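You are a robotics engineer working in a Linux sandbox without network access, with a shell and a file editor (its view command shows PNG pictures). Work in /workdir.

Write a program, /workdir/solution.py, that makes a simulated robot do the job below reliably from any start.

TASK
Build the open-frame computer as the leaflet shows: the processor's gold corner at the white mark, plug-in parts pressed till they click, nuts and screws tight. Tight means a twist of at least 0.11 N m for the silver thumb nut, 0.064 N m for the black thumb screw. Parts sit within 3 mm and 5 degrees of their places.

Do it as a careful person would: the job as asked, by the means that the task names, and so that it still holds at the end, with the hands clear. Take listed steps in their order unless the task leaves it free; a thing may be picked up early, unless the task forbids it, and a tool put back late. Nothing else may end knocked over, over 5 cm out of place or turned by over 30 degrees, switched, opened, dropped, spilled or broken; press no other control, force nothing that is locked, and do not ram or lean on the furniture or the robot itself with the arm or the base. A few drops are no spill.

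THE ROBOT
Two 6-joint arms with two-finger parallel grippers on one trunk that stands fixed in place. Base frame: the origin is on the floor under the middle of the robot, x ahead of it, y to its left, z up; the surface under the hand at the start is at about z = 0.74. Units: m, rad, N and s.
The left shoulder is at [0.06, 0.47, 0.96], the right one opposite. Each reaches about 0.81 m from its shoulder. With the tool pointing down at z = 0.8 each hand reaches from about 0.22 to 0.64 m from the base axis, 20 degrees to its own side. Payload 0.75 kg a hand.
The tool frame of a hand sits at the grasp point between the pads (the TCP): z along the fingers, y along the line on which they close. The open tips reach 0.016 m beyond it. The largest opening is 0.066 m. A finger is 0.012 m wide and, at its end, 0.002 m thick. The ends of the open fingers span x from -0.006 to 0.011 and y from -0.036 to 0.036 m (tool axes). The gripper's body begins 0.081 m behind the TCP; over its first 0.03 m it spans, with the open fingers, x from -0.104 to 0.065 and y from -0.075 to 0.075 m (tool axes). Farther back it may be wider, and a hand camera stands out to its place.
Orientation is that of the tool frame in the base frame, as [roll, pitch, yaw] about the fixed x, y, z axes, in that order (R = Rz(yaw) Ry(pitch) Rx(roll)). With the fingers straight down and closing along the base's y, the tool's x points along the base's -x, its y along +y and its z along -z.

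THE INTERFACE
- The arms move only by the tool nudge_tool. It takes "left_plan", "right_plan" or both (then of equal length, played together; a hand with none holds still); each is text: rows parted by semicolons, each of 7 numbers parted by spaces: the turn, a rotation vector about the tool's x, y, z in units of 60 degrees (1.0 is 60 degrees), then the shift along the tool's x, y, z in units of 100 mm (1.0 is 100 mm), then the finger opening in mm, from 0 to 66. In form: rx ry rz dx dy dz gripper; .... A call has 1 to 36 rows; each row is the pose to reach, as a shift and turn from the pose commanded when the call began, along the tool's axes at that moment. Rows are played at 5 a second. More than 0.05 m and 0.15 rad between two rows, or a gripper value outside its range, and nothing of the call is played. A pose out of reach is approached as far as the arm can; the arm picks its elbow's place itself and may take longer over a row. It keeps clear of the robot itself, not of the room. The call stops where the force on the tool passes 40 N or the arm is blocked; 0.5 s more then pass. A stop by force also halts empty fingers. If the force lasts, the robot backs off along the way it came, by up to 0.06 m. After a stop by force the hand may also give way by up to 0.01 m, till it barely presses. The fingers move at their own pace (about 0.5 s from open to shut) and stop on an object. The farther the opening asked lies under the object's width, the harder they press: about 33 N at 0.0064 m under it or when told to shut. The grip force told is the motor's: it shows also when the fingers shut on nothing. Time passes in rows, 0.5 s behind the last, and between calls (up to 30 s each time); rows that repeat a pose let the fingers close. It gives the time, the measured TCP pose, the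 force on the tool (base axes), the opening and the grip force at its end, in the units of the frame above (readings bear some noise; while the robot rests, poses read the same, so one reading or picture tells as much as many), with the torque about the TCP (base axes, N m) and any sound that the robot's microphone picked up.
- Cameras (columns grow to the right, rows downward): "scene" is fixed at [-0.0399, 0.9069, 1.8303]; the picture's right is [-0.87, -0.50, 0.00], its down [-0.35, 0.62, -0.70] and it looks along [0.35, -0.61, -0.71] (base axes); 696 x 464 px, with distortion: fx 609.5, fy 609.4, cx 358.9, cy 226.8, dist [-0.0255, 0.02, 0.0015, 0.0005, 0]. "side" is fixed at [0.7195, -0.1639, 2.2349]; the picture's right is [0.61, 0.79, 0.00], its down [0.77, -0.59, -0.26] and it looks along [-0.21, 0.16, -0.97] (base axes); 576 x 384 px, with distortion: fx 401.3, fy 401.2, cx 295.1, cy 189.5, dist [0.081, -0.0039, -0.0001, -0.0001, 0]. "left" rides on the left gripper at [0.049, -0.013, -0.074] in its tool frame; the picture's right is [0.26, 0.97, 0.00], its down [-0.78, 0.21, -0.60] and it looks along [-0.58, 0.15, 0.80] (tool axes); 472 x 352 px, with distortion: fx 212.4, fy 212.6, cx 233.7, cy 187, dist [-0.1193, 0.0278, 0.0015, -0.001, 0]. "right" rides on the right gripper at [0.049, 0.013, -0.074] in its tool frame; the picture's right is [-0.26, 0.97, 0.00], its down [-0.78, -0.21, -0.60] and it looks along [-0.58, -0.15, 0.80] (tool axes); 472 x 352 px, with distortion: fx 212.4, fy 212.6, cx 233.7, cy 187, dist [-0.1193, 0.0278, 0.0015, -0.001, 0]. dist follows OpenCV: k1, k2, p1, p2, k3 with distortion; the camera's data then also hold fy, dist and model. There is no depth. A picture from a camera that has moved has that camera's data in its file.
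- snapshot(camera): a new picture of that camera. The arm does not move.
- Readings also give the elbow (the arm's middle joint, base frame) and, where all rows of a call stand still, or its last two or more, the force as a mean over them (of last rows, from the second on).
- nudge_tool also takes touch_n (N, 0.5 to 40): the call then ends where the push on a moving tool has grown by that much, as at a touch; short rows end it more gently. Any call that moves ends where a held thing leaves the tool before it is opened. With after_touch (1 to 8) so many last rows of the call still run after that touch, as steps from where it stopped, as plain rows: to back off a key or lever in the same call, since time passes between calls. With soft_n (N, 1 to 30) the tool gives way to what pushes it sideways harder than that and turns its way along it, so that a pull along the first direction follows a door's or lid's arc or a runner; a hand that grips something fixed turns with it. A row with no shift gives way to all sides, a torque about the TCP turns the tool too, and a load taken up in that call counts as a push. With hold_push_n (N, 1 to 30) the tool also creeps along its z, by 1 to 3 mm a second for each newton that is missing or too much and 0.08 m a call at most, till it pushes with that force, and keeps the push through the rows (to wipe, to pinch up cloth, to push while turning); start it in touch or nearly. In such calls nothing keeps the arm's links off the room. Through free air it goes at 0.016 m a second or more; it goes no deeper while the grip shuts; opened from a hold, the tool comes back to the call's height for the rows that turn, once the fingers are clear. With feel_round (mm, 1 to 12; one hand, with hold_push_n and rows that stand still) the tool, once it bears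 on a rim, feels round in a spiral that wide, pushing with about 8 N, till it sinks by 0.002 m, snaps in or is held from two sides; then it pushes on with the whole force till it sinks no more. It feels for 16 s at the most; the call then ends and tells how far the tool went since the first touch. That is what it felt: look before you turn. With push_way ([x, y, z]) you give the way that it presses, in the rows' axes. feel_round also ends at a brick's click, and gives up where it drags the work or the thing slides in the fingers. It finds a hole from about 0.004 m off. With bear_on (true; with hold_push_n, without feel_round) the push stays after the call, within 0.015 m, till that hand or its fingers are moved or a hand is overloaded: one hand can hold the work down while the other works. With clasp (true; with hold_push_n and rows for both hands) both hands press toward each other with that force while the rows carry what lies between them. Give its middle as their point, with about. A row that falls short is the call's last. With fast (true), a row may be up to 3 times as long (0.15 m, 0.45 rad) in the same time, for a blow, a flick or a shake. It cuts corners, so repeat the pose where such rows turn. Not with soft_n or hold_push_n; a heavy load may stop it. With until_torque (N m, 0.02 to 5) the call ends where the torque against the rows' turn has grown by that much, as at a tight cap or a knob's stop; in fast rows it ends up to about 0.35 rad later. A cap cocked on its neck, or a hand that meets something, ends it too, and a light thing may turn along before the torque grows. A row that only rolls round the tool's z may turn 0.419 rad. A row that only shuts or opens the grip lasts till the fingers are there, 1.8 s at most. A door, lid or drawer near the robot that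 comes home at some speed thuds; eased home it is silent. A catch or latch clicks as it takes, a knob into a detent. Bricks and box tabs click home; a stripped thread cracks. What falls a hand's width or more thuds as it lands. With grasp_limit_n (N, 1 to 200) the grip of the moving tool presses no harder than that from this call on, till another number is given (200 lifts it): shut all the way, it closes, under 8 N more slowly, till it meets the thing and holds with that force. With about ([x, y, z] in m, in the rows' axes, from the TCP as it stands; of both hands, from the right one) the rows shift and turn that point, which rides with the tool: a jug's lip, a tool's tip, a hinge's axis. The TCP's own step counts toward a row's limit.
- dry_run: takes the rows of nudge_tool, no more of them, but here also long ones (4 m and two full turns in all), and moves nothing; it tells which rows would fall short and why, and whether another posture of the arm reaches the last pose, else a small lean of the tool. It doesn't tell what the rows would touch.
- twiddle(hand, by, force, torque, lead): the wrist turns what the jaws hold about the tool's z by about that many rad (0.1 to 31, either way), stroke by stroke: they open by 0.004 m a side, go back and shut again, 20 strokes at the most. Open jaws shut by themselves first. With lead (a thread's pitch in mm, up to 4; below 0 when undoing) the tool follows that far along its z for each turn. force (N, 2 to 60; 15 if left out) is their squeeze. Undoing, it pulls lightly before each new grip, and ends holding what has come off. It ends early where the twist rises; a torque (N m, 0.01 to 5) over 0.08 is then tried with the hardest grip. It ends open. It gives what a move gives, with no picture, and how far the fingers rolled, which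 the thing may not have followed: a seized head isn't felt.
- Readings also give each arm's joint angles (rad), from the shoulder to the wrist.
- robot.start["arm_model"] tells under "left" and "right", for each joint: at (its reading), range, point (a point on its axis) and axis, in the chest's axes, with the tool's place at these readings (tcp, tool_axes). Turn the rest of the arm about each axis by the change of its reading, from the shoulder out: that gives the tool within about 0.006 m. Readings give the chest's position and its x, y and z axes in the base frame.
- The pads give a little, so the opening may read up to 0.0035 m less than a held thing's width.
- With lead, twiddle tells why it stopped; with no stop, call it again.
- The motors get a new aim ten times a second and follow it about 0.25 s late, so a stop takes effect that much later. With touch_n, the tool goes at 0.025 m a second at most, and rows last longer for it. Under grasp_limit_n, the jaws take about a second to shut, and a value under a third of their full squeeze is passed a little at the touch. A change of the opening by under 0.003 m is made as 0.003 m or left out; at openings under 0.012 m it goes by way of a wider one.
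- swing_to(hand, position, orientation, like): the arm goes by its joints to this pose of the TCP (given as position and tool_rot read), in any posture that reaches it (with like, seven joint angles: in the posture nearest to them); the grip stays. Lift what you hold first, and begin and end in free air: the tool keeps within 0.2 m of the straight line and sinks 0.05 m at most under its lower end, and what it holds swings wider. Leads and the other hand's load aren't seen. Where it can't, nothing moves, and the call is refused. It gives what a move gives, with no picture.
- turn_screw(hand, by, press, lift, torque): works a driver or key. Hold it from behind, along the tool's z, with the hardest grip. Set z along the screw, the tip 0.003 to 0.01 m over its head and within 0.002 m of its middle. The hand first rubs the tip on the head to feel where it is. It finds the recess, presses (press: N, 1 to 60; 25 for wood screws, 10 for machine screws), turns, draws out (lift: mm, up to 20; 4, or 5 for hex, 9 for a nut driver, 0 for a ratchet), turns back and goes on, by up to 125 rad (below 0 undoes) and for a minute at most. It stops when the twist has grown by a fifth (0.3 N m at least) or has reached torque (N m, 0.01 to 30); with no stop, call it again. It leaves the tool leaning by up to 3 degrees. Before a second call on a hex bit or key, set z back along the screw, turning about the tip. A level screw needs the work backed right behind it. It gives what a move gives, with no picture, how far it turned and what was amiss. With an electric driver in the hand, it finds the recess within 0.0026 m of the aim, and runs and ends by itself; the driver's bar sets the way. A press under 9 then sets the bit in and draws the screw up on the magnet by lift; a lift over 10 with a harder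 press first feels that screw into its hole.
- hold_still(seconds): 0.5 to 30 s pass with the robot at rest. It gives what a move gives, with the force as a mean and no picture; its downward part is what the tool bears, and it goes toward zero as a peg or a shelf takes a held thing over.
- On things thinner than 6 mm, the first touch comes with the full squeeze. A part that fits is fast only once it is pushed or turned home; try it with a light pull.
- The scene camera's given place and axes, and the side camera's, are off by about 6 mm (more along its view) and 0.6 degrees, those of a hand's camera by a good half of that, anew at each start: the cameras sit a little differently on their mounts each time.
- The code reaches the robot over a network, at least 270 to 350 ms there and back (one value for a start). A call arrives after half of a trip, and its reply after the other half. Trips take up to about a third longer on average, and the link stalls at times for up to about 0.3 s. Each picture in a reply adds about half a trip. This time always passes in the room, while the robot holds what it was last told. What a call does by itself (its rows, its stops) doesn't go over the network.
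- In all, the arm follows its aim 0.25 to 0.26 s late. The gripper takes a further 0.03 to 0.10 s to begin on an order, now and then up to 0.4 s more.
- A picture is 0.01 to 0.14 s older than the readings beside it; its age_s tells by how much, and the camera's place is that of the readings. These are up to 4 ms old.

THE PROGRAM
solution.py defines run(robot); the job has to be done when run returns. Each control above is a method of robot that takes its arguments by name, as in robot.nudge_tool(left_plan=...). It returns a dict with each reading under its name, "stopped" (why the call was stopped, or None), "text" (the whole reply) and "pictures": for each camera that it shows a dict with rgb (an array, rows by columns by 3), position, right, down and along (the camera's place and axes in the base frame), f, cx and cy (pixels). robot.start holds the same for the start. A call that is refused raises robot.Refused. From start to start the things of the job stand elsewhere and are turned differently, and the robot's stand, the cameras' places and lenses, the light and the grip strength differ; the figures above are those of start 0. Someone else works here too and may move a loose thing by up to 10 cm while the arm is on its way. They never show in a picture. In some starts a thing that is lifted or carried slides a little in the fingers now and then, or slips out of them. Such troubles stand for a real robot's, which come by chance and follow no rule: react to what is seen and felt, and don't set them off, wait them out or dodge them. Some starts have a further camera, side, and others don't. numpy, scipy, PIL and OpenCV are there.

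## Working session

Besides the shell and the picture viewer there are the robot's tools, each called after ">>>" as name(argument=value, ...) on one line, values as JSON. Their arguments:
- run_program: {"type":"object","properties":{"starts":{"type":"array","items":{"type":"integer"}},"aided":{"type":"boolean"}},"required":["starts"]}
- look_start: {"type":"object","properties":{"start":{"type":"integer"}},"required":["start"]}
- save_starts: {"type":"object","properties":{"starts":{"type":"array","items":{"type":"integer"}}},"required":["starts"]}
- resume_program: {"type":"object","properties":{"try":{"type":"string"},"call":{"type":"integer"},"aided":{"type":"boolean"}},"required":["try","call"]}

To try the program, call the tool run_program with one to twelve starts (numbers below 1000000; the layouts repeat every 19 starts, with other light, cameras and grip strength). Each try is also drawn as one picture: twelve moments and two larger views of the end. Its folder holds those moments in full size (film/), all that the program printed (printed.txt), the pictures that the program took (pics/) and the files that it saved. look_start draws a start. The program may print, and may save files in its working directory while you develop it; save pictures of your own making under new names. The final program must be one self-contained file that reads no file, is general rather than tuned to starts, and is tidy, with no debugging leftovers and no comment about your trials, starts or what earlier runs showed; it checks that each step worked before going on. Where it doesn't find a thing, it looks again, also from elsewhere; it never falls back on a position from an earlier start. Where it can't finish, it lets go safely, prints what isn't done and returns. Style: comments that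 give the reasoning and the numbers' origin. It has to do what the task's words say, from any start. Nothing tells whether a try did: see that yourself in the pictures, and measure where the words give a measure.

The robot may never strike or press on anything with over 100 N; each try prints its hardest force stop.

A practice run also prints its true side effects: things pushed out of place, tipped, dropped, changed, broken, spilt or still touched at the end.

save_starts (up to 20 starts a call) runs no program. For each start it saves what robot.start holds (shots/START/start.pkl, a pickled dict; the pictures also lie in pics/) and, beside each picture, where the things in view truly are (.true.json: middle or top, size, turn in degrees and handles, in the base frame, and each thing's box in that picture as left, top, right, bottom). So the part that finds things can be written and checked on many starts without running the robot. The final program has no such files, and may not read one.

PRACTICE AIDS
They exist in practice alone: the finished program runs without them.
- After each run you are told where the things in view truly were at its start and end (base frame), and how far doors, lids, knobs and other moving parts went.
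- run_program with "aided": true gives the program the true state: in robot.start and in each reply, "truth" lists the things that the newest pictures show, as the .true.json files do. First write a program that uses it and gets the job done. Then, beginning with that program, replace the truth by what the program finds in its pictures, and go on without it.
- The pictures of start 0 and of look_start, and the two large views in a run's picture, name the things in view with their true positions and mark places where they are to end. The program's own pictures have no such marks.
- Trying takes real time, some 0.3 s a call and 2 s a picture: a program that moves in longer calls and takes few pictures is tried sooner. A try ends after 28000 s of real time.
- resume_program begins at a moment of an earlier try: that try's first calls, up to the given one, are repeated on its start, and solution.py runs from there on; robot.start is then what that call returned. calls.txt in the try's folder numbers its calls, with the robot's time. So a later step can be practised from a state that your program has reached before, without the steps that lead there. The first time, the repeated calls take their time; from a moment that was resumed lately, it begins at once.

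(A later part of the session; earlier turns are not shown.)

```bash
cd /workdir; cat src/f_arm.py src/h_moves.py; cat dev/wrap.py dev/x7.py; cat dev/skip.json; cat src/z_run.txt
```

```text
# ----------------------------------------------------------------------------------------------
# An arm: its kinematics, where its hand truly is, and how to make its soft joints go somewhere.
# ----------------------------------------------------------------------------------------------

class Trouble(Exception):
    """A step did not work."""


class Stopped(Trouble):
    """A move ended early."""


class Link:
    """Passes calls on to the robot. It keeps track of the catches heard to take (1) or let go (-1), and of parts that slip out."""

    def __init__(self, robot):
        self.robot, self.start, self.catches, self.slips = robot, robot.start, [], 0

    def call(self, control, **arguments):
        try:
            reply = getattr(self.robot, control)(**arguments)
        except self.robot.Refused as refusal:
            raise Trouble(f'the robot refused a move: {refusal}') from refusal
        self.catches += [-1 if sound == 'pop' else 1 for sound in re.findall('snap|click|pop', str(reply.get('heard')))]
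        self.slips += 'left the tool' in str(reply.get('stopped'))
        return reply

    def clicked(self, since):
        return self.catches[since:][-1:] == [1]


class Arm:
    # From robot.start['arm_model']: the upper arm is 0.3 m long with a 0.0595 m crank, the forearm
    # 0.3 m, and the TCP lies 0.2 m beyond the wrist. The joints are waist, shoulder, elbow, forearm
    # roll, wrist bend and wrist roll.
    UPPER, CRANK, FORE, HAND = np.hypot(0.0595, 0.3), np.arctan2(0.0595, 0.3), 0.3, 0.2
    OPEN = 66 * MM
    # Their ranges, less a margin; the elbow and the wrist are also kept from going straight.
    LOW = np.array([-1.9, -1.7, 0.5, -2.95, 0.25, -2.95])
    HIGH = np.array([1.9, 1.15, 2.9, 2.95, 2.1, 2.95])
    # Measured on the joints (rad): how far each gives for 1 N m, and the half width of its friction.
    # The signs let the joints' shares of a wobble largely cancel at the hand.
    GIVE = np.array([9, 7, 9, 25, 22, 55]) * 1e-3
    FRICTION = np.array([8, 18, -18, -10, 10, -10]) * 1e-3
    # Fitted to the rest positions across the workspace: each joint's sag for the upper arm, forearm and hand.
    SAG = np.array([[0, 52, 0, 0, 0, 0], [0, 43, 37, 0, 0, 0], [0, 3, 4, 8.5, 6.7, 0]]) * 1e-3

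    def __init__(self, link, side, belief):
        self.link, self.side, self.belief = link, side, belief
        self.sign = 1 if side == 'left' else -1
        self.shoulder = np.array([0.06, 0.47 * self.sign, 0.96])
        self.held, self.grasp, self.slips, self.reply = None, 0, 0, link.start
        self.q = self.ik(self.reading())
        self.width, self.opening = link.start[side + '_width'], self.OPEN
        # The readings are off mainly by a steady angle at each joint; the rest changes with the posture.
        self.offsets = belief.new(np.zeros(6), np.diag((np.array([1.2, 1.2, 1.2, 2.5, 1.8, 2.5]) * DEG) ** 2))
        self.rest = belief.new(np.zeros(6), REST)
        self.mount = belief.new(inv(self.reading()) @ camera_pose(link.start['pictures'][side]), spread(3, 0.4))
        self.command, self.bias = self.fk(self.q - self.sag(self.q)), np.zeros(6)

    def links(self, q):
        """For joint angles: the turns of the waist, the forearm, the rolled forearm and the tool; the elbow, the wrist."""
        q = np.moveaxis(q, -1, 0)
        waist = spin(2, q[0])
        fore = waist @ spin(1, q[1] + q[2])
        rolled = fore @ spin(2, q[3])
        elbow = self.shoulder + (waist @ spin(1, q[1] + self.CRANK))[..., 2] * self.UPPER
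        return waist, fore, rolled, rolled @ spin(1, q[4]) @ spin(2, q[5]), elbow, elbow + fore[..., 2] * self.FORE

    def fk(self, q):
        *_, tool, _, wrist = self.links(q)
        return pose(tool, wrist + tool[..., 2] * self.HAND)

    def ik(self, T):
        """The elbow-up posture; a pose out of reach gets a straight elbow, which is outside LOW."""
        w = T[..., :3, 3] - T[..., :3, 2] * self.HAND - self.shoulder
        bend = np.arccos(np.clip(((w ** 2).sum(-1) - self.UPPER ** 2 - self.FORE ** 2) / (2 * self.UPPER * self.FORE), -1, 1))
        heading = np.arctan2(w[..., 1], w[..., 0])
        lean = (np.arctan2(np.hypot(w[..., 0], w[..., 1]), w[..., 2])
                - np.arctan2(self.FORE * np.sin(bend), self.UPPER + self.FORE * np.cos(bend)))
        M = (spin(2, heading) @ spin(1, lean + bend)).swapaxes(-1, -2) @ T[..., :3, :3]
        return np.stack([heading, lean - self.CRANK, bend + self.CRANK, np.arctan2(M[..., 1, 2], M[..., 0, 2]),
                         np.arccos(np.clip(M[..., 2, 2], -1, 1)), np.arctan2(M[..., 2, 1], -M[..., 2, 0])], -1)

    def jacobian(self, q):
        waist, fore, rolled, tool, elbow, wrist = self.links(q)
        axes = np.array([Z, waist[:, 1], waist[:, 1], fore[:, 2], rolled[:, 1], tool[:, 2]])
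        levers = wrist + tool[:, 2] * self.HAND - [self.shoulder, self.shoulder, elbow, wrist, wrist, wrist]
        return np.vstack([np.cross(axes, levers).T, axes.T])

    def leeway(self, q):
        return np.minimum(q - self.LOW, self.HIGH - q).min(-1)

    def reading(self):
        return pose(Rotation.from_euler('xyz', self.reply[self.side + '_tool_rot']).as_matrix(),
                    self.reply[self.side + '_position'])

    def hand_at(self, q):
        """Where the hand truly is when the joints read q."""
        return changed(self.fk(q + self.offsets.value), self.rest.value)

    def joints_for(self, hand):
        return self.ik(changed(hand, -self.rest.value)) - self.offsets.value

    @property
    def hand(self):
        return self.hand_at(self.q)

    @property
    def tip(self):
        return apply(self.hand, TIP)

    @property
    def force(self):
        return np.array(self.reply[self.side + '_contact_force'])

    def errors(self, q):
        """How the hand's true pose depends on the filter's errors."""
        return self.jacobian(q) @ self.offsets.J + self.rest.J

    def carried(self, estimate, q):
        """The same for something that rides with the hand."""
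        R = self.hand_at(q)[:3, :3]
        return lever(R @ estimate.value[:3, 3]) @ self.errors(q) + both(R) @ estimate.J

    def take(self, reply):
        """Takes in new readings. The unsteady part of the error is a new one after some 0.15 m or 0.6 rad."""
        before, self.reply = self.fk(self.q), reply
        self.q, self.width = self.ik(self.reading()), reply[self.side + '_width']
        step = change(before, self.reading())
        kept = np.exp(-norm(step[:3]) / 0.15 - norm(step[3:]) / 0.6)
        self.belief.redefine(self.rest, self.rest.value * kept, self.rest.J * kept, REST * (1 - kept ** 2))
        if self.held:
            self.belief.loosen(self.held.estimate, spread(0.5, 0.7) * (1 - kept))

    def sag(self, q):
        """How far the joints rest beyond their command, under the weight of the arm and of what it holds."""
        *_, tool, elbow, wrist = self.links(q)
        J = self.jacobian(q)
        moments = np.cross([elbow - self.shoulder, wrist - elbow, tool[:, 2]], -Z) @ J[3:]
        sag = (self.SAG * moments).sum(0)
        if self.held:
            weight = -Z * 9.81 * self.held.part.mass
            arm = tool @ apply(self.held.estimate.value, self.held.part.centre)
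            sag += self.GIVE * (J.T @ np.r_[weight, np.cross(arm, weight)])
        return sag

    def wobbling(self, rows, size, fade=6):
        """The rows with a wobble that fades out after them. It shakes each joint to the middle of its friction."""
        sizes = np.r_[np.ones(len(rows)), 1 - np.arange(1, fade + 1) / fade] * size
        return [*rows, *[rows[-1]] * fade] + self.FRICTION * (sizes * (-1) ** np.arange(len(sizes)))[:, None]

    def resync(self, share=1.0):
        """After a wobble in free air the joints rest at their command plus the sag, which tells what the command is."""
        self.command = changed(self.command, share * change(self.command, self.fk(self.q - self.sag(self.q))))

    def play(self, joints, opening=None, **options):
        """Sends commanded joint angles as rows, 36 to a call."""
        self.opening = self.opening if opening is None else opening
        poses = [self.command]
        for T in self.fk(np.array(joints)):
            back = change(T, poses[-1])
            count = 1 + int(max(norm(back[:3]) / 0.049, norm(back[3:]) / 0.148))  # the longest row allowed
            poses += list(changed(T, np.arange(count)[::-1, None] / count * back))
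        poses = changed(np.array(poses[1:]), -self.bias)
        for first in range(0, len(poses), 36):
            steps = inv(changed(self.command, -self.bias)) @ poses[first:first + 36]
            self.send(turn_of(steps[:, :3, :3]), steps[:, :3, 3], **options)

    def roll(self, angle, opening, step=0.41, **options):
        """Brings the fingers to an opening, then turns the wrist alone, by up to step in a row."""
        self.opening = opening
        turns = np.linspace(0, angle, int(abs(angle) / step) + 2)[:, None] * Z
        self.send(turns, 0 * turns, **options)

    def send(self, turns, shifts, **options):
        rows = np.c_[turns / (60 * DEG), shifts / 0.1, [round(self.opening / MM, 2)] * len(turns)]
        plan = '; '.join(' '.join(f'{number:.6f}' for number in row) for row in rows)
        self.take(self.link.call('nudge_tool', **{self.side + '_plan': plan}, **options))
        self.command = changed(changed(self.command, -self.bias) @ pose(turn(turns[-1]), shifts[-1]), self.bias)
        if self.reply['stopped']:
            # After a stop the rows count from the reading, but the motors go on aiming above it by the sag.
            self.command = self.fk(self.q - self.sag(self.q))
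            self.bias = change(self.reading(), self.command)
            raise Stopped(self.reply['stopped'])
        if self.held and self.opening <= self.grasp and not self.holds():
            raise Trouble(f'the {self.held.kind} has slipped out')

    def holds(self):
        """Whether the fingers are still on what they took. For something as thin as a tab, the opening does not tell."""
        return self.width > self.grasp - 3.5 * MM if self.grasp > 4 * MM else self.slips == self.link.slips

    def hover(self):
        """Asks for just the pose that the arm is in, so that it pushes on nothing."""
        self.play([self.q - self.sag(self.q)])


# ----------------------------------------------------------------------------------------------
# Moving about: what is free, a way there, and rows that the soft joints follow closely.
# ----------------------------------------------------------------------------------------------

LIMB = Shape(rod('hand', (0, 0), 38, (-30, 330), sides=8))


@functools.lru_cache(maxsize=8)
def hand_cloud(opening_mm):
    """Points on the hand, each with the room that it needs: the fingertips none, the far parts more."""
    finger = Shape(FINGER + PAD)
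    tip, root = finger.cloud(2.2 * MM), finger.cloud(8 * MM)
    one = np.vstack([tip[tip[:, 2] > 0], root[root[:, 2] <= 0]]) + Y * opening_mm / 2 * MM
    points = np.vstack([one, one * [1, -1, 1], BODY.cloud(22 * MM)])
    return points, np.clip(-points[:, 2] * 0.06, 0, 8 * MM)


def effort(q):
    """A price for a posture: the arm is clumsy with a nearly straight elbow or wrist, and near its limits."""
    leeway = np.minimum(q - Arm.LOW, Arm.HIGH - q)
    return np.where(leeway.min(-1) > 0, np.exp(-np.maximum(leeway, 0) / 0.25) @ [1, 1, 1.5, 1, 1.5, 1], np.inf)


def travel(a, b):
    """About how many seconds lie between two postures."""
    return (np.abs(b - a) * [2.2, 2, 1.6, 1.4, 1.4, 1.4]).max(-1)


class Mover(Bench):
    SAFE = 18 * MM  # the room kept on the way, where the ends allow it

    def __init__(self, robot):
        super().__init__(robot)
        self.floor = TABLE + 0.15  # nothing on the bench is taller; lowered once the bench has been seen

    def obstacles(self, arm, skip=(), other=True):
        found = [(STAND, np.eye(4))] + [(t.part.shape, t.T) for t in self.things.values() if t.found and t.arm is not arm and t not in skip]
        if other:
            other = self.other(arm)
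            *_, elbow, wrist = other.links(other.q)
            found += [(BODY, other.hand), (fingers(round(other.width / MM)), other.hand),
                      *((LIMB, pose(aligning(Z, b - a), a)) for a, b in ((other.shoulder, elbow), (elbow, wrist)))]
        return found

    def room(self, points, needs, obstacles):
        """For each set of points: the least gap, less what each point needs, to the table and the obstacles."""
        flat = points.reshape(-1, 3).astype(np.float32)
        # There may be a wall beyond the ends of the stand.
        gap = np.minimum(np.minimum(flat[:, 2] - self.floor, 0.635 - np.abs(flat[:, 1])), Shape.REACH)
        for shape, T in obstacles:
            corners = apply(T, shape.outline)
            low, high = corners.min(0) - Shape.REACH, corners.max(0) + Shape.REACH
            near = np.nonzero(flat[:, 2] < high[2])[0]
            near = near[((flat[near] > low) & (flat[near] < high)).all(1)]
            if len(near):
                gap[near] = np.minimum(gap[near], shape.gap(apply(inv(T), flat[near])))
        return (gap.reshape(points.shape[:-1]) - needs).min(-1)

    def hand_room(self, arm, q, opening, obstacles, load=None):
        """The same for the arm in each of these postures; load is more points that ride with the hand."""
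        points, needs = hand_cloud(round(opening / MM))
        if load is not None:
            points, needs = np.vstack([points, load]), np.r_[needs, np.zeros(len(load))]
        points = apply(arm.hand_at(q), points)
        *_, elbow, wrist = arm.links(q)
        forearm = elbow[:, None] + np.linspace(0.3, 1, 8)[:, None] * (wrist - elbow)[:, None]
        # The hand must also miss its own upper arm.
        upper = (elbow - arm.shoulder)[:, None]
        offset = points[:, ::4] - arm.shoulder
        along = np.clip((offset * upper).sum(2, keepdims=True) / arm.UPPER ** 2, 0, 1)
        return np.minimum.reduce([self.room(points, needs, obstacles), self.room(forearm, 0, obstacles) * 3 - 60 * MM,
                                  np.linalg.norm(offset - along * upper, axis=2).min(1) - 60 * MM])

    def path_room(self, arm, path):
        load = apply(arm.held.estimate.value, arm.held.part.cloud) if arm.held else None
        return self.hand_room(arm, path, arm.width, self.obstacles(arm), load)

    @staticmethod
    def through(postures, seconds=0.06):
        """Postures close together along straight lines in the joints."""
        return np.vstack([postures[:1]] + [np.linspace(a, b, int(travel(a, b) / seconds) + 2)[1:]
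                                           for a, b in zip(postures, postures[1:])])

    def is_free(self, arm, postures, end_rooms, safe):
        for seconds in (0.35, 0.06):
            path = self.through(postures, seconds)
            gone = np.r_[0, np.cumsum(travel(path[:-1], path[1:]))]
            gained = np.maximum(np.array([gone, gone[-1] - gone]) - 0.25, 0) * 1.5 * safe
            wanted = np.minimum((end_rooms[:, None] + gained).min(0) - 2 * MM, safe)
            if (self.path_room(arm, path) < wanted).any():
                return False
        return True

    def rising(self, arm, q):
        """Postures 2 cm apart that take the hand up: aslant where something is close, and inward as far as the reach calls for."""
        heights, T = np.arange(0, 0.21, 0.02)[:, None, None], arm.fk(q)
        inward = unit((arm.shoulder - T[:3, 3]) * [1, 1, 0]) * np.arange(0, 0.2, 0.005)[:, None]
        best = None
        for slant in (0 * X, *(rz(np.arange(0, 360, 45)) @ X / 2)):
            options = arm.ik(moved(T, Z * heights + slant * np.minimum(heights, 0.06) + inward))
            way = [q, *(np.clip(o[np.argmax(o[:, 2] > arm.LOW[2])], arm.LOW, arm.HIGH) for o in options[1:])]
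            rooms = np.minimum(self.path_room(arm, self.through(way[:6], 0.08)[1:]), 12 * MM)
            if best is None or rooms.min() + rooms.mean() > best[0]:
                best = rooms.min() + rooms.mean(), way
            if (np.diff(rooms) > -0.5 * MM).all():
                break
        return best[1]

    def route(self, arm, goal):
        """Postures to pass on a free way to the goal: straight, else over the top, else by a random detour."""
        end_rooms = self.path_room(arm, np.array([arm.q, goal]))
        if self.is_free(arm, [arm.q, goal], end_rooms, self.SAFE):
            return [arm.q, goal]
        ups, downs = self.rising(arm, arm.q), self.rising(arm, goal)
        ways = [ups[:a + 1] + downs[b::-1] for a, b in itertools.product((0, 2, 4, 6, 10), repeat=2)]
        ways.sort(key=lambda way: travel(np.array(way[:-1]), np.array(way[1:])).sum())
        for a, b in RANDOM.integers(11, size=(40, 2)):
            middle = (ups[a] + downs[b]) / 2 + RANDOM.normal(size=6) * [0.4, 0.3, 0.3, 0.5, 0.4, 0.5]
            ways.append([*ups[:a + 1], np.clip(middle, arm.LOW, arm.HIGH), *downs[b::-1]])
        for safe, way in itertools.product((self.SAFE, self.SAFE / 3, 0), ways):
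            if self.is_free(arm, way, end_rooms, safe):
                return way
        raise Trouble('no free way for the arm')

    def follow(self, arm, path, speeds, opening=None, wobble=0):
        """Plays a fine path at these speeds (m a row). Each joint is led by its friction in the way that it goes."""
        poses = arm.fk(path)
        shift = np.linalg.norm(np.diff(poses[:, :3, 3], axis=0), axis=1)
        angle = np.linalg.norm(turn_of(poses[1:, :3, :3] @ poses[:-1, :3, :3].swapaxes(1, 2)), axis=1)
        time = np.maximum(np.maximum(shift / speeds, angle / np.minimum(0.11, speeds * 6)), travel(path[:-1], path[1:]) / 0.25)
        time = np.r_[0, np.cumsum(time + 1e-6)]
        ticks = np.linspace(0, time[-1], int(time[-1]) + 2)
        rows = np.stack([np.interp(ticks, time, joint) for joint in path.T], 1)
        lead = np.tanh(np.diff(rows, axis=0) / 1.5e-3) * np.abs(arm.FRICTION) * 0.75
        rows = [q - arm.sag(q) for q in rows[1:]]
        if wobble:
            rows = arm.wobbling(rows, wobble)
        else:
            rows = [*(rows + lead), rows[-1] + lead[-1], rows[-1]]
        arm.play(rows, opening)

    def go(self, arm, goal, opening=None):
        """To a posture by a free way, slower where there is little room."""
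        path = self.through(self.route(arm, goal))
        speeds = np.clip(self.path_room(arm, path)[1:] * 1.8, 10 * MM, 40 * MM)
        self.follow(arm, path, speeds, opening)

    def park(self, arm):
        """Folds an arm up over its own end of the bench."""
        goal = np.array([0.0, -0.55, 1.9, 0.0, 1.5, 0.0])
        if travel(arm.q, goal) > 0.1:
            self.go(arm, goal)

    def clear_for(self, arm, *places):
        """Takes the other arm away if it is near these places."""
        other = self.other(arm)
        if not other.held and min(norm((other.hand[:3, 3] - place)[:2]) for place in places) < 0.33:
            self.park(other)

    def note(self, *words):
        pass

    def slide(self, arm, hand, speed=12 * MM, opening=None, wobble=0):
        """Takes the hand straight to a pose."""
        step = change(arm.hand, hand)
        shares = np.linspace(0, 1, 3 + int(norm(step[:3]) / (4 * MM) + norm(step[3:]) / 0.03))
        path = arm.joints_for(changed(arm.hand, shares[:, None] * step))
        if arm.leeway(path).min() < -0.15:
            raise Trouble('a straight move is out of reach')
        self.follow(arm, path, speed, opening, wobble)

    def viewpoint(self, arm, target, distance, elevations=(75, 60, 45), points=None, price=None, skip=None, avoid=()):
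        """A posture that shows the target in the half of the picture that the fingers leave free."""
        azimuth, elevation, roll = (a.ravel() * DEG for a in np.meshgrid(np.arange(0, 360, 20), elevations, np.arange(0, 360, 20)))
        R = spin(2, azimuth) @ spin(1, np.pi / 2 + elevation) @ spin(2, roll)
        cameras = pose(R @ aligning([0, -0.25, 1], Z), target - R[..., 2] * distance)
        q = arm.joints_for(cameras @ inv(arm.mount.value))
        cost = effort(q) + 0.3 * travel(arm.q, q) + 0.3 * (elevations[0] * DEG - elevation) + (price(cameras) if price else 0)
        obstacles, best = self.obstacles(arm, [skip]), None
        order = np.argsort(cost)[:np.isfinite(cost).sum()]
        for first in range(0, len(order), 30):
            batch = order[first:first + 30]
            for k in batch[self.hand_room(arm, q[batch], arm.OPEN, self.obstacles(arm) + list(avoid)) > 15 * MM]:
                hidden = 0 if points is None else self.hidden(cameras[k, :3, 3], points, obstacles)
                if best is None or cost[k] + 4 * hidden < best[0]:
                    best = cost[k] + 4 * hidden, q[k]
            if best and (best[0] < cost[batch[-1]] or first > 200):
                break
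        if best is None:
            raise Trouble('no place to look from')
        return best[1]

    @staticmethod
    def hidden(eye, points, obstacles):
        """The share of the points that an eye cannot see."""
        covered = np.zeros(len(points), bool)
        for shape, T in obstacles:
            hit, depth, *_ = shape.cast(apply(inv(T), eye), (points - eye) @ T[:3, :3])
            covered[hit[depth < 0.96]] = True
        return covered.mean()


# ---- development wrapper ----
import pickle, os, time, traceback, glob, json
START = int(os.getcwd().split('start')[-1].split('_')[0]) if 'start' in os.getcwd() else -1
def fmt(w):
    if isinstance(w, (float, np.floating)): return '%.3g' % w
    if isinstance(w, (list, tuple, np.ndarray)): return '[' + ' '.join(fmt(x) if not isinstance(x, (float, np.floating)) else '%g' % round(float(x), 3 if np.abs(np.array(w, float)).max() < 1 else 1) for x in w) + ']'
    return str(w)
class Tap:
    def __init__(s, robot):
        s.robot, s.start, s.n, s.t = robot, robot.start, 0, robot.start['t']
        s.log = open('log.txt', 'w'); s.calls = open('calls.pkl', 'wb'); s.Refused = getattr(robot, 'Refused', Exception); s.truth = {}
    cap = 1e9
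    def __getattr__(s, name):
        def call(**kw):
            if s.t > getattr(s, 'cap', 1e9): s.cap = 1e9; raise TimeoutError('step cap')
            r = getattr(s.robot, name)(**kw); s.n += 1; s.t = r.get('t') or s.t; s.last = r
            for t in r.get('truth') or []:
                if isinstance(t, dict): s.truth.setdefault(t['name'], []).append((s.t, t))
            extra = [l for l in r.get('text', '').split('\n') if l and not l.startswith(('t:', 'left', 'right', 'chest', 'stops so far'))]
            if name != 'snapshot' and (extra or r.get('stopped')): s.say('  *', name, r.get('stopped'), ' / '.join(extra)[:400])
            pickle.dump((s.n, name, kw, {k: v for k, v in r.items() if k != 'pictures'}), s.calls); s.calls.flush()
            return r
        return call
    def say(s, *w): s.log.write('%d %.0f ' % (s.n, s.t) + ' '.join(fmt(x) for x in w) + '\n'); s.log.flush()
def snapshot_state(B):
    return dict(catches=list(B.link.catches), slips=B.link.slips, belief=B.belief.saved(), floor=B.floor, clutter=np.packbits(B.clutter > 0) if hasattr(B, 'clutter') else None, things={k: (t.found, t.arm and t.arm.side, {'_base': t.base and t.base.name} | {a: b for a, b in vars(t).items() if a not in ('estimate', 'arm', 'found', 'part', 'base')}) for k, t in B.things.items()},
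                arms=[{a: b for a, b in vars(arm).items() if isinstance(b, (np.ndarray, float, int))} for arm in B.arms])
def restore_state(B, st):
    B.belief.restore(st['belief']); B.floor = st['floor']; B.link.catches = list(st.get('catches', [])); B.link.slips = st.get('slips', 0)
    if st.get('clutter') is not None: B.clutter = np.unpackbits(st['clutter'])[:np.prod(MAP.SHAPE)].reshape(MAP.SHAPE).astype(np.float32)
    for arm, d in zip(B.arms, st['arms']): vars(arm).update(d); arm.held = None
    for k, (f, side, d) in st['things'].items():
        t = B.things[k]; vars(t).update(d); t.found = f; t.arm = side and B.arms[side == 'right']
        t.base = B.things.get(d.get('_base')); vars(t).pop('_base', None)
        if t.arm: t.arm.held = t
def make(cls, robot):
    tap = Tap(robot); resumed = robot.start['t'] > 0; os.makedirs('/workdir/states', exist_ok=True)
    if resumed: tap.start = pickle.load(open(f'/workdir/shots/{START % 19}/start.pkl', 'rb'))
    class Dev(cls):
        def note(s, *w): tap.say(*w)
        def view(s, arm, picture=None):
            picture = picture or s.link.call('snapshot', camera=arm.side)['pictures'][arm.side]
            pickle.dump(dict(n=tap.n, side=arm.side, pic=picture, state=snapshot_state(s)), views); views.flush()
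            return super().view(arm, picture)
        def mark(s, label):
            s.fingers_to(s.arms[0], s.arms[0].opening, 1)
            pickle.dump((label, snapshot_state(s)), open(f'/workdir/states/{START}_{tap.t:.1f}.pkl', 'wb')); tap.say('MARK', label)
    views = open('views.pkl', 'wb'); B = Dev(tap); B.label = None; B.tap = tap
    if resumed:
        f = min(glob.glob(f'/workdir/states/{START}_*.pkl'), key=lambda f: abs(float(f.split('_')[-1][:-4]) - robot.start['t']))
        B.label, st = pickle.load(open(f, 'rb')); restore_state(B, st); tap.say('resumed', f, B.label)
        for arm in B.arms: arm.reply = robot.start
    return B
def small_truth(B, kind):
    ts = [t for f in glob.glob(f'/workdir/shots/{START % 19}/pics/*.true.json') for t in json.load(open(f))['things'] if 'thumb ' + kind in t['name']]
    ts = list({tuple(t['centre']): t for t in ts}.values())
    new = [(tt, t) for k, v in B.tap.truth.items() if 'thumb ' + kind in k for tt, t in v]
    if new:
        last = max(tt for tt, t in new); now = [t for tt, t in new if tt == last]
        if len(now) == 2: ts = now
        else:
            B.known = getattr(B, 'known', {}); old = B.known.get(kind, ts)
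            k = int(np.argmin([norm(np.array(o['centre']) - now[0]['centre']) for o in old])); ts = [now[0], old[1 - k]]
        B.known = {**getattr(B, 'known', {}), kind: ts}
    return sorted((t for t in ts if abs(t['centre'][1] - B.things['frame'].T[1, 3]) > .13 and t['centre'][2] < .78), key=lambda t: (t['tilt'], t['centre'][1]))
def tell(B, word):
    for k, v in B.tap.truth.items():
        if word in k:
            for tt, t in v[-2:]:
                if tt == v[-1][0]: B.note('   truth', k, tt, t['centre'], t['yaw'], t['tilt'], t['foot_top_z'])
def self_shift(B):
    t = [v for k, v in B.tap.truth.items() if k == 'card holder'][0][-1][1]
    return np.r_[B.things['right tray'].T[:2, 3] - t['centre'][:2], 0]
class X7(Builder):
    def report(B, word, step):
        super().report(word, step)
        if word in ('let go', 'DONE'): tell(B, step.name.rstrip(' 12').replace('heat ', ''))
SKIP = json.load(open('/workdir/dev/skip.json'))
def run(robot):
    B = make(X7, robot); t0 = time.time(); failed = []
    try:
        if not B.label: B.survey(); B.mark('surveyed')
    except Exception as e:
        B.note('FAILED survey', traceback.format_exc()[-700:]); return
    B.note('not found', [k for k, t in B.things.items() if not t.found])
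    names = [s.name for s in STEPS]
    for step in STEPS[names.index(B.label) + 1 if B.label in names else 0:]:
        if str(START) in SKIP and not any(w in step.name for w in SKIP[str(START)].split()): continue
        if step.base in failed: continue
        B.note('STEP', step.name); t1 = B.tap.t; B.tap.cap = t1 + SKIP.get('cap', 700)
        try: B.install(step)
        except Exception as e:
            B.note('FAILED', step.name, repr(e)[:150] if isinstance(e, Trouble) else traceback.format_exc()[-900:]); failed.append(step.name)
            try:
                if not isinstance(e, Trouble): B.recover(B.things[step.name])
                B.finish()
            except Exception as e: B.note('FAILED finish', traceback.format_exc()[-900:]); break
            if len(failed) > 2: break
        B.tap.cap = 1e9; B.mark(step.name); B.note('TOOK', step.name, B.tap.t - t1, 'real', time.time() - t0)
    B.note('END', failed, B.link.catches); B.finish(); print('failed:', failed)
{"cap": 300, "114": "memory", "115": "memory", "116": "memory", "117": "memory", "118": "memory", "119": "memory", "120": "memory", "121": "processor memory", "122": "processor memory", "123": "processor memory", "124": "processor memory", "113": "processor socket nut"}

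def run(robot):
    builder, left = Builder(robot), list(STEPS)
    try:
        builder.survey()
        while left:
            builder.install(left[0])
            left.pop(0)
        builder.check_catches()
        print('The computer is built.')
    except Trouble as trouble:
        print(f'Not finished: {trouble}.' + (' Not fitted: ' + ', '.join(step.name for step in left) + '.') * bool(left))
    finally:
        builder.finish()
```

```bash
cd /workdir; cat src/c_parts.py; cat dev/mem.py
```

```text
# ----------------------------------------------------------------------------------------------
# The things. Sizes (mm) are measured from close pictures. Each is drawn as it stands in the
# finished computer: x away from the robot, the cards' rail toward -y, the origin at its foot.
# ----------------------------------------------------------------------------------------------

def slot(length, inner, outer, top):
    """A white slot along y."""
    return fence('white', inner, length - 2, outer - inner, (18.7, top)) + box('grey', inner, length - 2, (18.7, 20.7))


def crosswise(solids):
    return [(points[:, [1, 0, 2]], material) for points, material in solids]


def bracket(y):
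    """A card's metal end plate, and the tab on it whose screw hole lies at y."""
    return placed(box('metal', (-1.8, 18.2), (-9.5, 12.5), (104.5, 106)) + box('metal', (-1.8, 18.2), (12.5, 13.5), (8.4, 106))
                  + rod('black', (8.1, 0), 2.8, (104.4, 106.1), sides=12), (0, y, 0))


def fan_housing(sides=24):
    """A square with a round hole, cut into convex pieces."""
    a = np.arange(sides + 1) * 2 * np.pi / sides
    way = np.c_[np.cos(a), np.sin(a)]
    inner, outer = way * 43.1 + (0, 46), way / np.abs(way).max(1, keepdims=True) * 46 + (0, 46)
    return sum((prism('white', [*inner[k:k + 2], *outer[k:k + 2]], (-12.5, 12.5), axis=0) for k in range(sides)), [])


def cradle(thickness):
    """Two posts that hold a card upright, and the bar that it stands on."""
    return (box('mat', (-7.2, -4.3), 6, (6, 43)) + box('mat', (thickness + 1, thickness + 4), 6, (6, 43))
            + box('mat', (-1, thickness), 6, (6, 19.7)))


# The frame's origin lies on the table under the middle of the processor's socket.
FRAME = Shape(
    box('metal', (-78.9, 183), (-139.8, 184.4), (0, 8.8)) + box('board', (-69.2, 173), (-101.4, 141.5), (10.4, 18.7))
    + box('grey', 23.5, 23.5, (18.7, 21.2)) + box('gold', 17.8, 17.8, (21.2, 21.4))
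    + mirrored(box('white', (20.7, 23.6), (11.7, 23.6), (21.2, 24)) + box('white', (11.7, 20.7), (20.7, 23.6), (21.2, 24)), 0, 1)
    + mirrored(rod('metal', (0, 44), 5.4, (18.7, 23.6)) + rod('metal', (0, 44), 1.9, (23, 36.7), sides=12), 1)
    + prism('white', [(-39, 39), (-21.1, 39), (-39, 21.1)], (18.7, 18.9))
    + placed(rod('white', (-43.9, 30), 2.8, (18.7, 23.8), sides=12) + box('grey', (-62.7, -52.7), (25, 35.1), (18.7, 23.8)),
             *[(0, -13 * k, 0) for k in range(7)])
    + placed(box('blue', 11.1, 39.6, (18.7, 21.3))
             + mirrored(box('black', 14.4, (41.2, 43.3), (18.7, 24.7))
                        + mirrored(box('black', (11.5, 14.4), (30, 41.2), (18.7, 24.7)), 0), 1), (53, 0, 0))
    + placed(slot(48, 2.8, 4.3, 25.8), (90, -8, 0)) + placed(slot(16.1, 2.8, 4.3, 25.8), (153, -39.8, 0))
    + placed(crosswise(slot(69.3, 2, 4.5, 24.7)) + mirrored(box('white', (67.2, 69.8), 1.2, (18.7, 33.9)), 0),
             (5, 92.2, 0), (5, 118.2, 0))
    + box('metal', (114.6, 155.1), (85.2, 125.2), (18.7, 23.3)) + box('metal', (-62, 44.9), (-102.7, -81.6), (18.7, 45.6))
    + placed(fence('black', 36.3, 4.7, 3.6, (9, 29.4)), (115, 166.1, 0))
    + box('metal', (67, 183), (-128.5, -106.7), (111.3, 123))
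    + placed(box('metal', 5.7, 6.5, (9, 111.3)), (74, -117.6, 0), (176.8, -117.6, 0))
    + placed(rod('black', (0, -116.6), 2, (123, 123.1), sides=12), (98, 0, 0), (160.5, 0, 0))
    + placed(rod('white', (0, 0), 3.4, (18.7, 19.2), sides=12), *itertools.product((-62.8, 69.8, 166.7), (-69.8, 135.1), [0])))

LEFT_TRAY = Shape(
    box('mat', 150, 115, (0, 6)) + placed(box('mat', 12, 12, (6, 14)), (-115, 55, 0))
    + placed(fence('mat', 13.8, 47.6, 2.2, (6, 17.2)), (10, 50, 0)) + placed(fence('mat', 17.8, 18.5, 2, (6, 13)), (114.5, 50, 0))
    + placed(fence('mat', 36.5, 4.8, 2, (6, 26.4)), (100, -75, 0))
    + placed(mirrored(box('mat', 14.5, (41.5, 43.5), (6, 9)) + mirrored(box('mat', (12.5, 14.5), (31, 41.5), (6, 9)), 0), 1), (-55, 55, 0))
    + placed(fence('mat', 68.8, 1.8, 1.8, (6, 15.2)), (-50, -40, 0), (-50, -88, 0)))

RIGHT_TRAY = Shape(
    box('mat', 150, 115, (0, 6)) + placed(box('mat', 11.8, 34.8, (6, 17)), (-115.8, -55, 0))
    + placed(rod('mat', (0, 0), 1.6, (6, 13.5), sides=8), (-120, 85, 0), (-120, 35, 0))
    + placed(box('mat', 16, 30, (6, 14)), (-50, 45, 0))
    + placed(cradle(12.6), (20.1, -59.8, 0), (20.1, 25.5, 0)) + placed(cradle(33.9), (90.6, -56.9, 0), (90.6, 82.8, 0)))

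PROCESSOR = Shape(
    box('board', 20, 20, (0, 1.8)) + prism('gold', [(-20, 20), (-20, 10), (-10, 20)], (0.5, 1.9))
    + prism('metal', [(17.1, 17.1), (17.1, -17.1), (-17.1, -17.1), (-17.1, 10.4), (-10.4, 17.1)], (1.6, 5)))

SOCKET_FRAME = Shape(mirrored(box('red', (18.5, 27), 55, (0, 6)), 0)
                     + mirrored(box('red', 18.5, (18.5, 55), (0, 6)) + rod('black', (0, 44), 2.6, (5, 6.1), sides=12), 1))

NUT = Shape(rod('metal', (0, 0), 8.9, (4, 14)) + rod('metal', (0, 0), 5.1, (0.1, 4), end_radius=8.9)
            + rod('black', (0, 0), 2, (0, 14.1), sides=12))

SHIELD = Shape(box('gold', 11, 40, (0, 5.5)) + placed(box('gold', 1, 40, (5.5, 13)), *[(5 * k, 0, 0) for k in range(-2, 3)]))

MEMORY = Shape(box('board', 66.6, 0.8, (0, 35.3)) + box('navy', 62.1, 3.5, (9.4, 39.3)) + box('white', 51, 3.4, (39.3, 39.5)))

COOLER = Shape(
    box('fins', 22, 46, (34, 119)) + box('grey', 22, 46, (119, 120.5)) + box('copper', 17, 17, (0, 12))
    + placed(mirrored(rod('copper', (0, 26), 3, (120.5, 122), sides=12) + rod('copper', (0, 26), 2.8, (22.6, 34), sides=8)
                      + prism('copper', [(14, 12), (15.2, 10.5), (28.8, 22.6), (23.2, 24.6)], (-2.8, 2.8), axis=0), 1),
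             (-11, 0, 0), (0, 0, 0), (11, 0, 0))
    + mirrored(box('black', (-51, -12), (46.5, 49.5), (28, 63)) + box('black', (-51, -22), (36, 46.5), (28, 31))
               + box('black', (-51, -49), (39, 46.5), (31, 63)), 1))

FAN = Shape(fan_housing() + rod('white', (0, 46), 16.9, (-11.3, 12.5), axis=0) + rod('sky', (0, 46), 42, (-6.2, 2.5), axis=0))

SOUND_CARD = Shape(bracket(-76.8) + box('teal', (-2.8, -0.8), (-57.4, 47.9), (16.7, 79)) + box('gold', 0.85, 12.5, (0, 8.6))
                   + box('black', 0.8, (-63.3, 49.6), (8.6, 80.5)) + box('teal', (0.8, 12.4), (-60.6, 49.6), (13, 80.5)))

GRAPHICS_CARD = Shape(
    bracket(-108.6) + box('orange', (-3, -0.8), (-89.4, 74.6), (16.8, 104.8)) + box('black', 0.8, (-95.1, 75.5), (8.6, 106))
    + box('orange', (0.8, 33.6), (-92.2, 75.5), (12.8, 105.5)) + box('gold', 0.85, 45, (0, 8.6))
    + rod('black', (0, 59.3), 39.9, (30, 33.7), axis=0, sides=24) + rod('orange', (0, 59.3), 15.3, (30, 33.9), axis=0))

SCREW = Shape(rod('black', (0, 0), 6.8, (13.4, 23)) + rod('black', (0, 0), 4, (9.4, 13.4), sides=12)
              + rod('metal', (0, 0), 1.9, (0.2, 9.4), sides=12))

DISK = Shape(box('purple', 35, 3.5, (0, 100)) + box('white', 27.6, 3.6, (37.2, 88.5)))

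# Two bystanders that are tall enough to be in the way: an A3 sheet that leans back by 30 degrees, and a cloth.
LEAFLET = Shape(prism('white', [(0, 0), (148, 257), (152, 255), (150, 0)], (-212, 212), axis=1))
CLOTH = Shape(rod('teal', (0, 0), 105, (0, 45)) + rod('teal', (0, 0), 105, (45, 90), end_radius=60))

# In the base frame: the table, and the beam over its edge that the arms stand on, with their two pedestals.
TABLE_TOP = Shape(box('wood', (170, 1050), 800, (700, 740)))
STAND = Shape(box('hand', (-50, 183), 640, (769, 836))
              + mirrored(rod('hand', (60, 470), 110, (832, 850)) + rod('hand', (60, 470), 65, (850, 990)), 1))

# The hand in its tool frame; the finger is drawn shut, on the +y side.
FINGER = ([(np.array([(-1.1, 0, 16), (9.3, 0, 16), (-1.1, 0.2, 16), (9.3, 0.2, 16), (-22.9, 6, -45), (26.5, 6, -45),
                      (20.6, 28.7, -45), (-19, 28.7, -45)]), 'hand')]
          + rod('hand', (16.7, -51.4), 11.5, (6.1, 24.7), axis=1) + box('hand', (-23, 22), (6.5, 25), (-81, -45)))
TIP = Z * 16 * MM
PAD = box('hand', (-6, 10), (0, 3), (8, 16))
BODY = Shape(box('hand', (-20, 25), 76, (-104, -80)) + box('hand', (25, 68), 30, (-100, -70))
             + box('hand', (-32, 17), 22, (-130, -82)) + box('hand', (-110, -32), 27, (-138, -95))
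             + rod('hand', (0, 0), 33, (-230, -130), sides=8))


@functools.lru_cache(maxsize=8)
def fingers(opening_mm):
    return Shape(mirrored(placed(FINGER, (0, opening_mm / 2, 0)), 1))


# hand is the hand's pose in the part's frame as it shuts, carried the same once the part is off the table.
Grip = collections.namedtuple('Grip', 'hand carried width price')


def pinch(point, across, width, way=-Z, swing=45, beyond=6, price=0.0):
    """Grips on a point (mm) that close along across, and come along way or up to swing degrees off it.

    The tips reach beyond mm past the point.
    """
    grips = []
    for angle, side in itertools.product(np.arange(-swing, swing + 1, 7.5), (1, -1)):
        y, z = side * unit(across), turn(unit(across) * angle * DEG) @ unit(way)
        hand = pose(np.c_[np.cross(y, z), y, z], np.array(point) * MM) @ at(0, 0, beyond - 16)
        if beyond == 0:  # Then it is the corners of a leaning hand's tips that come down to the point.
            hand = moved(hand, -unit(way) * max(np.array([-6, 6]) * (hand[:3, 0] @ unit(way))) * MM)
        grips.append(Grip(hand, hand, width * MM, price + (angle / 40) ** 2))
    return grips


def round_grips(height, width, beyond, length):
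    """Grips on the thick end of a nut or screw: from all sides when it stands, and to 5.2 mm under its axis when it lies.

    Beside a wall a finger may only find room nearer to the thin end, with the hand leaning away, or at the two ends.
    """
    def round_axis(grips, angles):
        return [grip._replace(hand=hand, carried=hand) for grip in grips for hand in pose(rz(np.array(angles))) @ grip.hand]

    return (round_axis(pinch((0, 0, height), X, width, swing=30, beyond=beyond), range(0, 180, 15))
            + pinch((5.2, 0, height), Y, width, X, 60, 0) + pinch((5.2, 0, height - 3), Y, width, X, 45, 0, 1)
            + round_axis(pinch((2.8, 0, height), Y, width, X, 45, 0, 1.5), (-20, 20))
            + [grip for aside in (-2.5, 0, 2.5) for grip in pinch((5.2, aside, length / 2), Z, length, X, 15, 0, 2 + abs(aside) / 3)])


def dangling(point, centre, across, width, ways, beyond, leans=(0,)):
    """Grips so far from the centre of mass that the part swings down under them when it is lifted.

    On a thin tab the hand may also lean out of its plane.
    """
    down = np.subtract(centre, point) * (1 - np.abs(across))
    hung = itertools.cycle(pinch(point, across, width, down, 0, beyond))
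    grips = zip((grip for way in ways for grip in pinch(point, across, width, way, 45, beyond, 1.0)), hung)
    return [Grip(turned(grip.hand, grip.hand[:3, 0] * lean * DEG, np.array(point) * MM), last.hand, grip.width,
                 grip.price + (lean / 15) ** 2) for grip, last in grips for lean in leans]


class Part:
    """A kind of thing.

    rests are its own directions that may point up when it lies loose, stands those in which it
    may be set down to change the grip, and likes the turns that leave it as it was.
    """

    def __init__(self, shape, mass=0.0, rests=(Z,), stands=(Z,), centre=None, grips=(), likes=(), round=False):
        self.shape, self.mass, self.loose, self.round = shape, mass, mass > 0, round
        self.rests, self.stands, self.grips = np.array(rests), stands, grips
        self.centre = shape.centre if centre is None else np.array(centre) * MM
        self.likes = np.array([np.eye(4), *(turned(np.eye(4), w, shape.centre) for w in likes)])

    def cloud(self):
        return self.shape.cloud(max(3 * MM, self.shape.radius / 11))


HALF_TURN = [Z * np.pi]
PARTS = {
    'frame': Part(FRAME), 'left tray': Part(LEFT_TRAY), 'right tray': Part(RIGHT_TRAY),
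    'leaflet': Part(LEAFLET), 'cloth': Part(CLOTH, round=True),
    'processor': Part(PROCESSOR, 0.03, grips=pinch((0, 0, 3), X, 34.2, beyond=0) + pinch((0, 0, 3), Y, 34.2, beyond=0)),
    'socket frame': Part(SOCKET_FRAME, 0.03, grips=pinch((0, 0, 3), X, 54, beyond=4) + pinch((0, 0, 1.4), X, 54, beyond=0, price=1),
                         likes=HALF_TURN),
    'nut': Part(NUT, 0.02, stands=(Z, -X), centre=(0, 0, 8), grips=round_grips(8.8, 17.4, 4, 14), round=True),
    'heat shield': Part(SHIELD, 0.03, (Z, X), grips=pinch((0, 0, 3.5), X, 22, beyond=0), likes=HALF_TURN),
    'memory': Part(MEMORY, 0.04, (Z, Y), (), grips=pinch((0, 0, 28), Y, 7, beyond=10), likes=HALF_TURN),
    'cooler': Part(COOLER, 0.3, (unit([0.89, 0, -0.45]), Z, Y, -Y, -X, -Z, unit([0.64, 0, 0.77])), (Y, -Y, -Z, Z), (0, 0, 68),
                   pinch((0, 0, 100), X, 44, beyond=12) + pinch((0, 0, 50), X, 44, Z, 30, 12, 0.5)
                   + pinch((0, 20, 84), X, 44, -Y, 45, 12, 0.5) + pinch((0, -20, 84), X, 44, Y, 45, 12, 0.5)
                   + dangling((0, 0, 5), (0, 0, 68), Y, 34, [unit([-1, 0, 0.5])], 5)),
    'fan': Part(FAN, 0.08, (Z, X, -X), grips=pinch((0, 0, 88), X, 25, beyond=4), likes=[X * np.pi / 2 * k for k in (1, 2, 3)]),
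    'sound card': Part(SOUND_CARD, 0.1, (Z, X, -X, -Y), (-Y,), (5, -10, 48), pinch((4.8, -5, 64), X, 15.2, beyond=12)
                       + dangling((8.5, -77.5, 105.2), (5, -10, 48), Z, 1.5, [X, -X], 5, (-20, 0, 20))),
    'graphics card': Part(GRAPHICS_CARD, 0.3, (X, -X, Z, -Y, unit([1, 0, 1]), unit([-1, 0, 1]), unit([-1, 0, 2])), (-Y,), (15, -10, 58),
                          pinch((15.3, -8, 85), X, 36.6, beyond=12) + pinch((15.3, -32, 82), X, 36.6, beyond=12, price=0.5)
                          + dangling((8.5, -109.3, 105.2), (15, -10, 58), Z, 1.5, [X, -X], 5, (-20, 0, 20))),
    'screw': Part(SCREW, 0.01, stands=(-X,), centre=(0, 0, 17), grips=round_grips(18, 14, 3, 23), round=True),
    'disk': Part(DISK, 0.06, (Z, Y), (), grips=pinch((0, 0, 82), Y, 7, beyond=12), likes=HALF_TURN)}
import sys,re,glob,pickle,numpy as np
def records(f):
    with open(f,'rb') as h:
        while True:
            try: yield pickle.load(h)
            except EOFError: return
for d in sorted(sum((glob.glob(f'/workdir/runs/{p}*') for p in sys.argv[1:]),[])):
    try: C=list(records(d+'/calls.pkl')); L=open(d+'/log.txt').read().split('\n')
    except Exception: continue
    step=None; out=[]
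    for i,l in enumerate(L):
        w=l.split()
        if len(w)>3 and w[2]=='STEP': step=' '.join(w[3:])
        if len(w)>3 and w[2]=='slid' and step and step.startswith('memory'):
            n=int(w[0]); T=None
            for c in C:
                if c[0]<=n and c[3].get('truth'):
                    ms=[t for t in c[3]['truth'] if t['name']=='memory module' and .7805<t['centre'][2]<.79]
                    if ms and c[0]>=n-4: T=ms[-1]
            clicked=False; k=0
            for m in L[i+1:]:
                if 'snap' in m: clicked=True; break
                if ' press ' in m: k+=1
                if any(x in m for x in (' hover ',' let go','TROUBLE','STEP')): break
            out.append(f"{step[-1]}:{'OK' if clicked else 'no'}{k} "+(f"y{T['yaw']:.0f} t{T['tilt']} z{T['centre'][2]*1e3-779:.0f}" if T else '?'))
    if out: print(d.split('/')[-1],'L%d'%(int(d.split('start')[1])%19),' | '.join(out))
```

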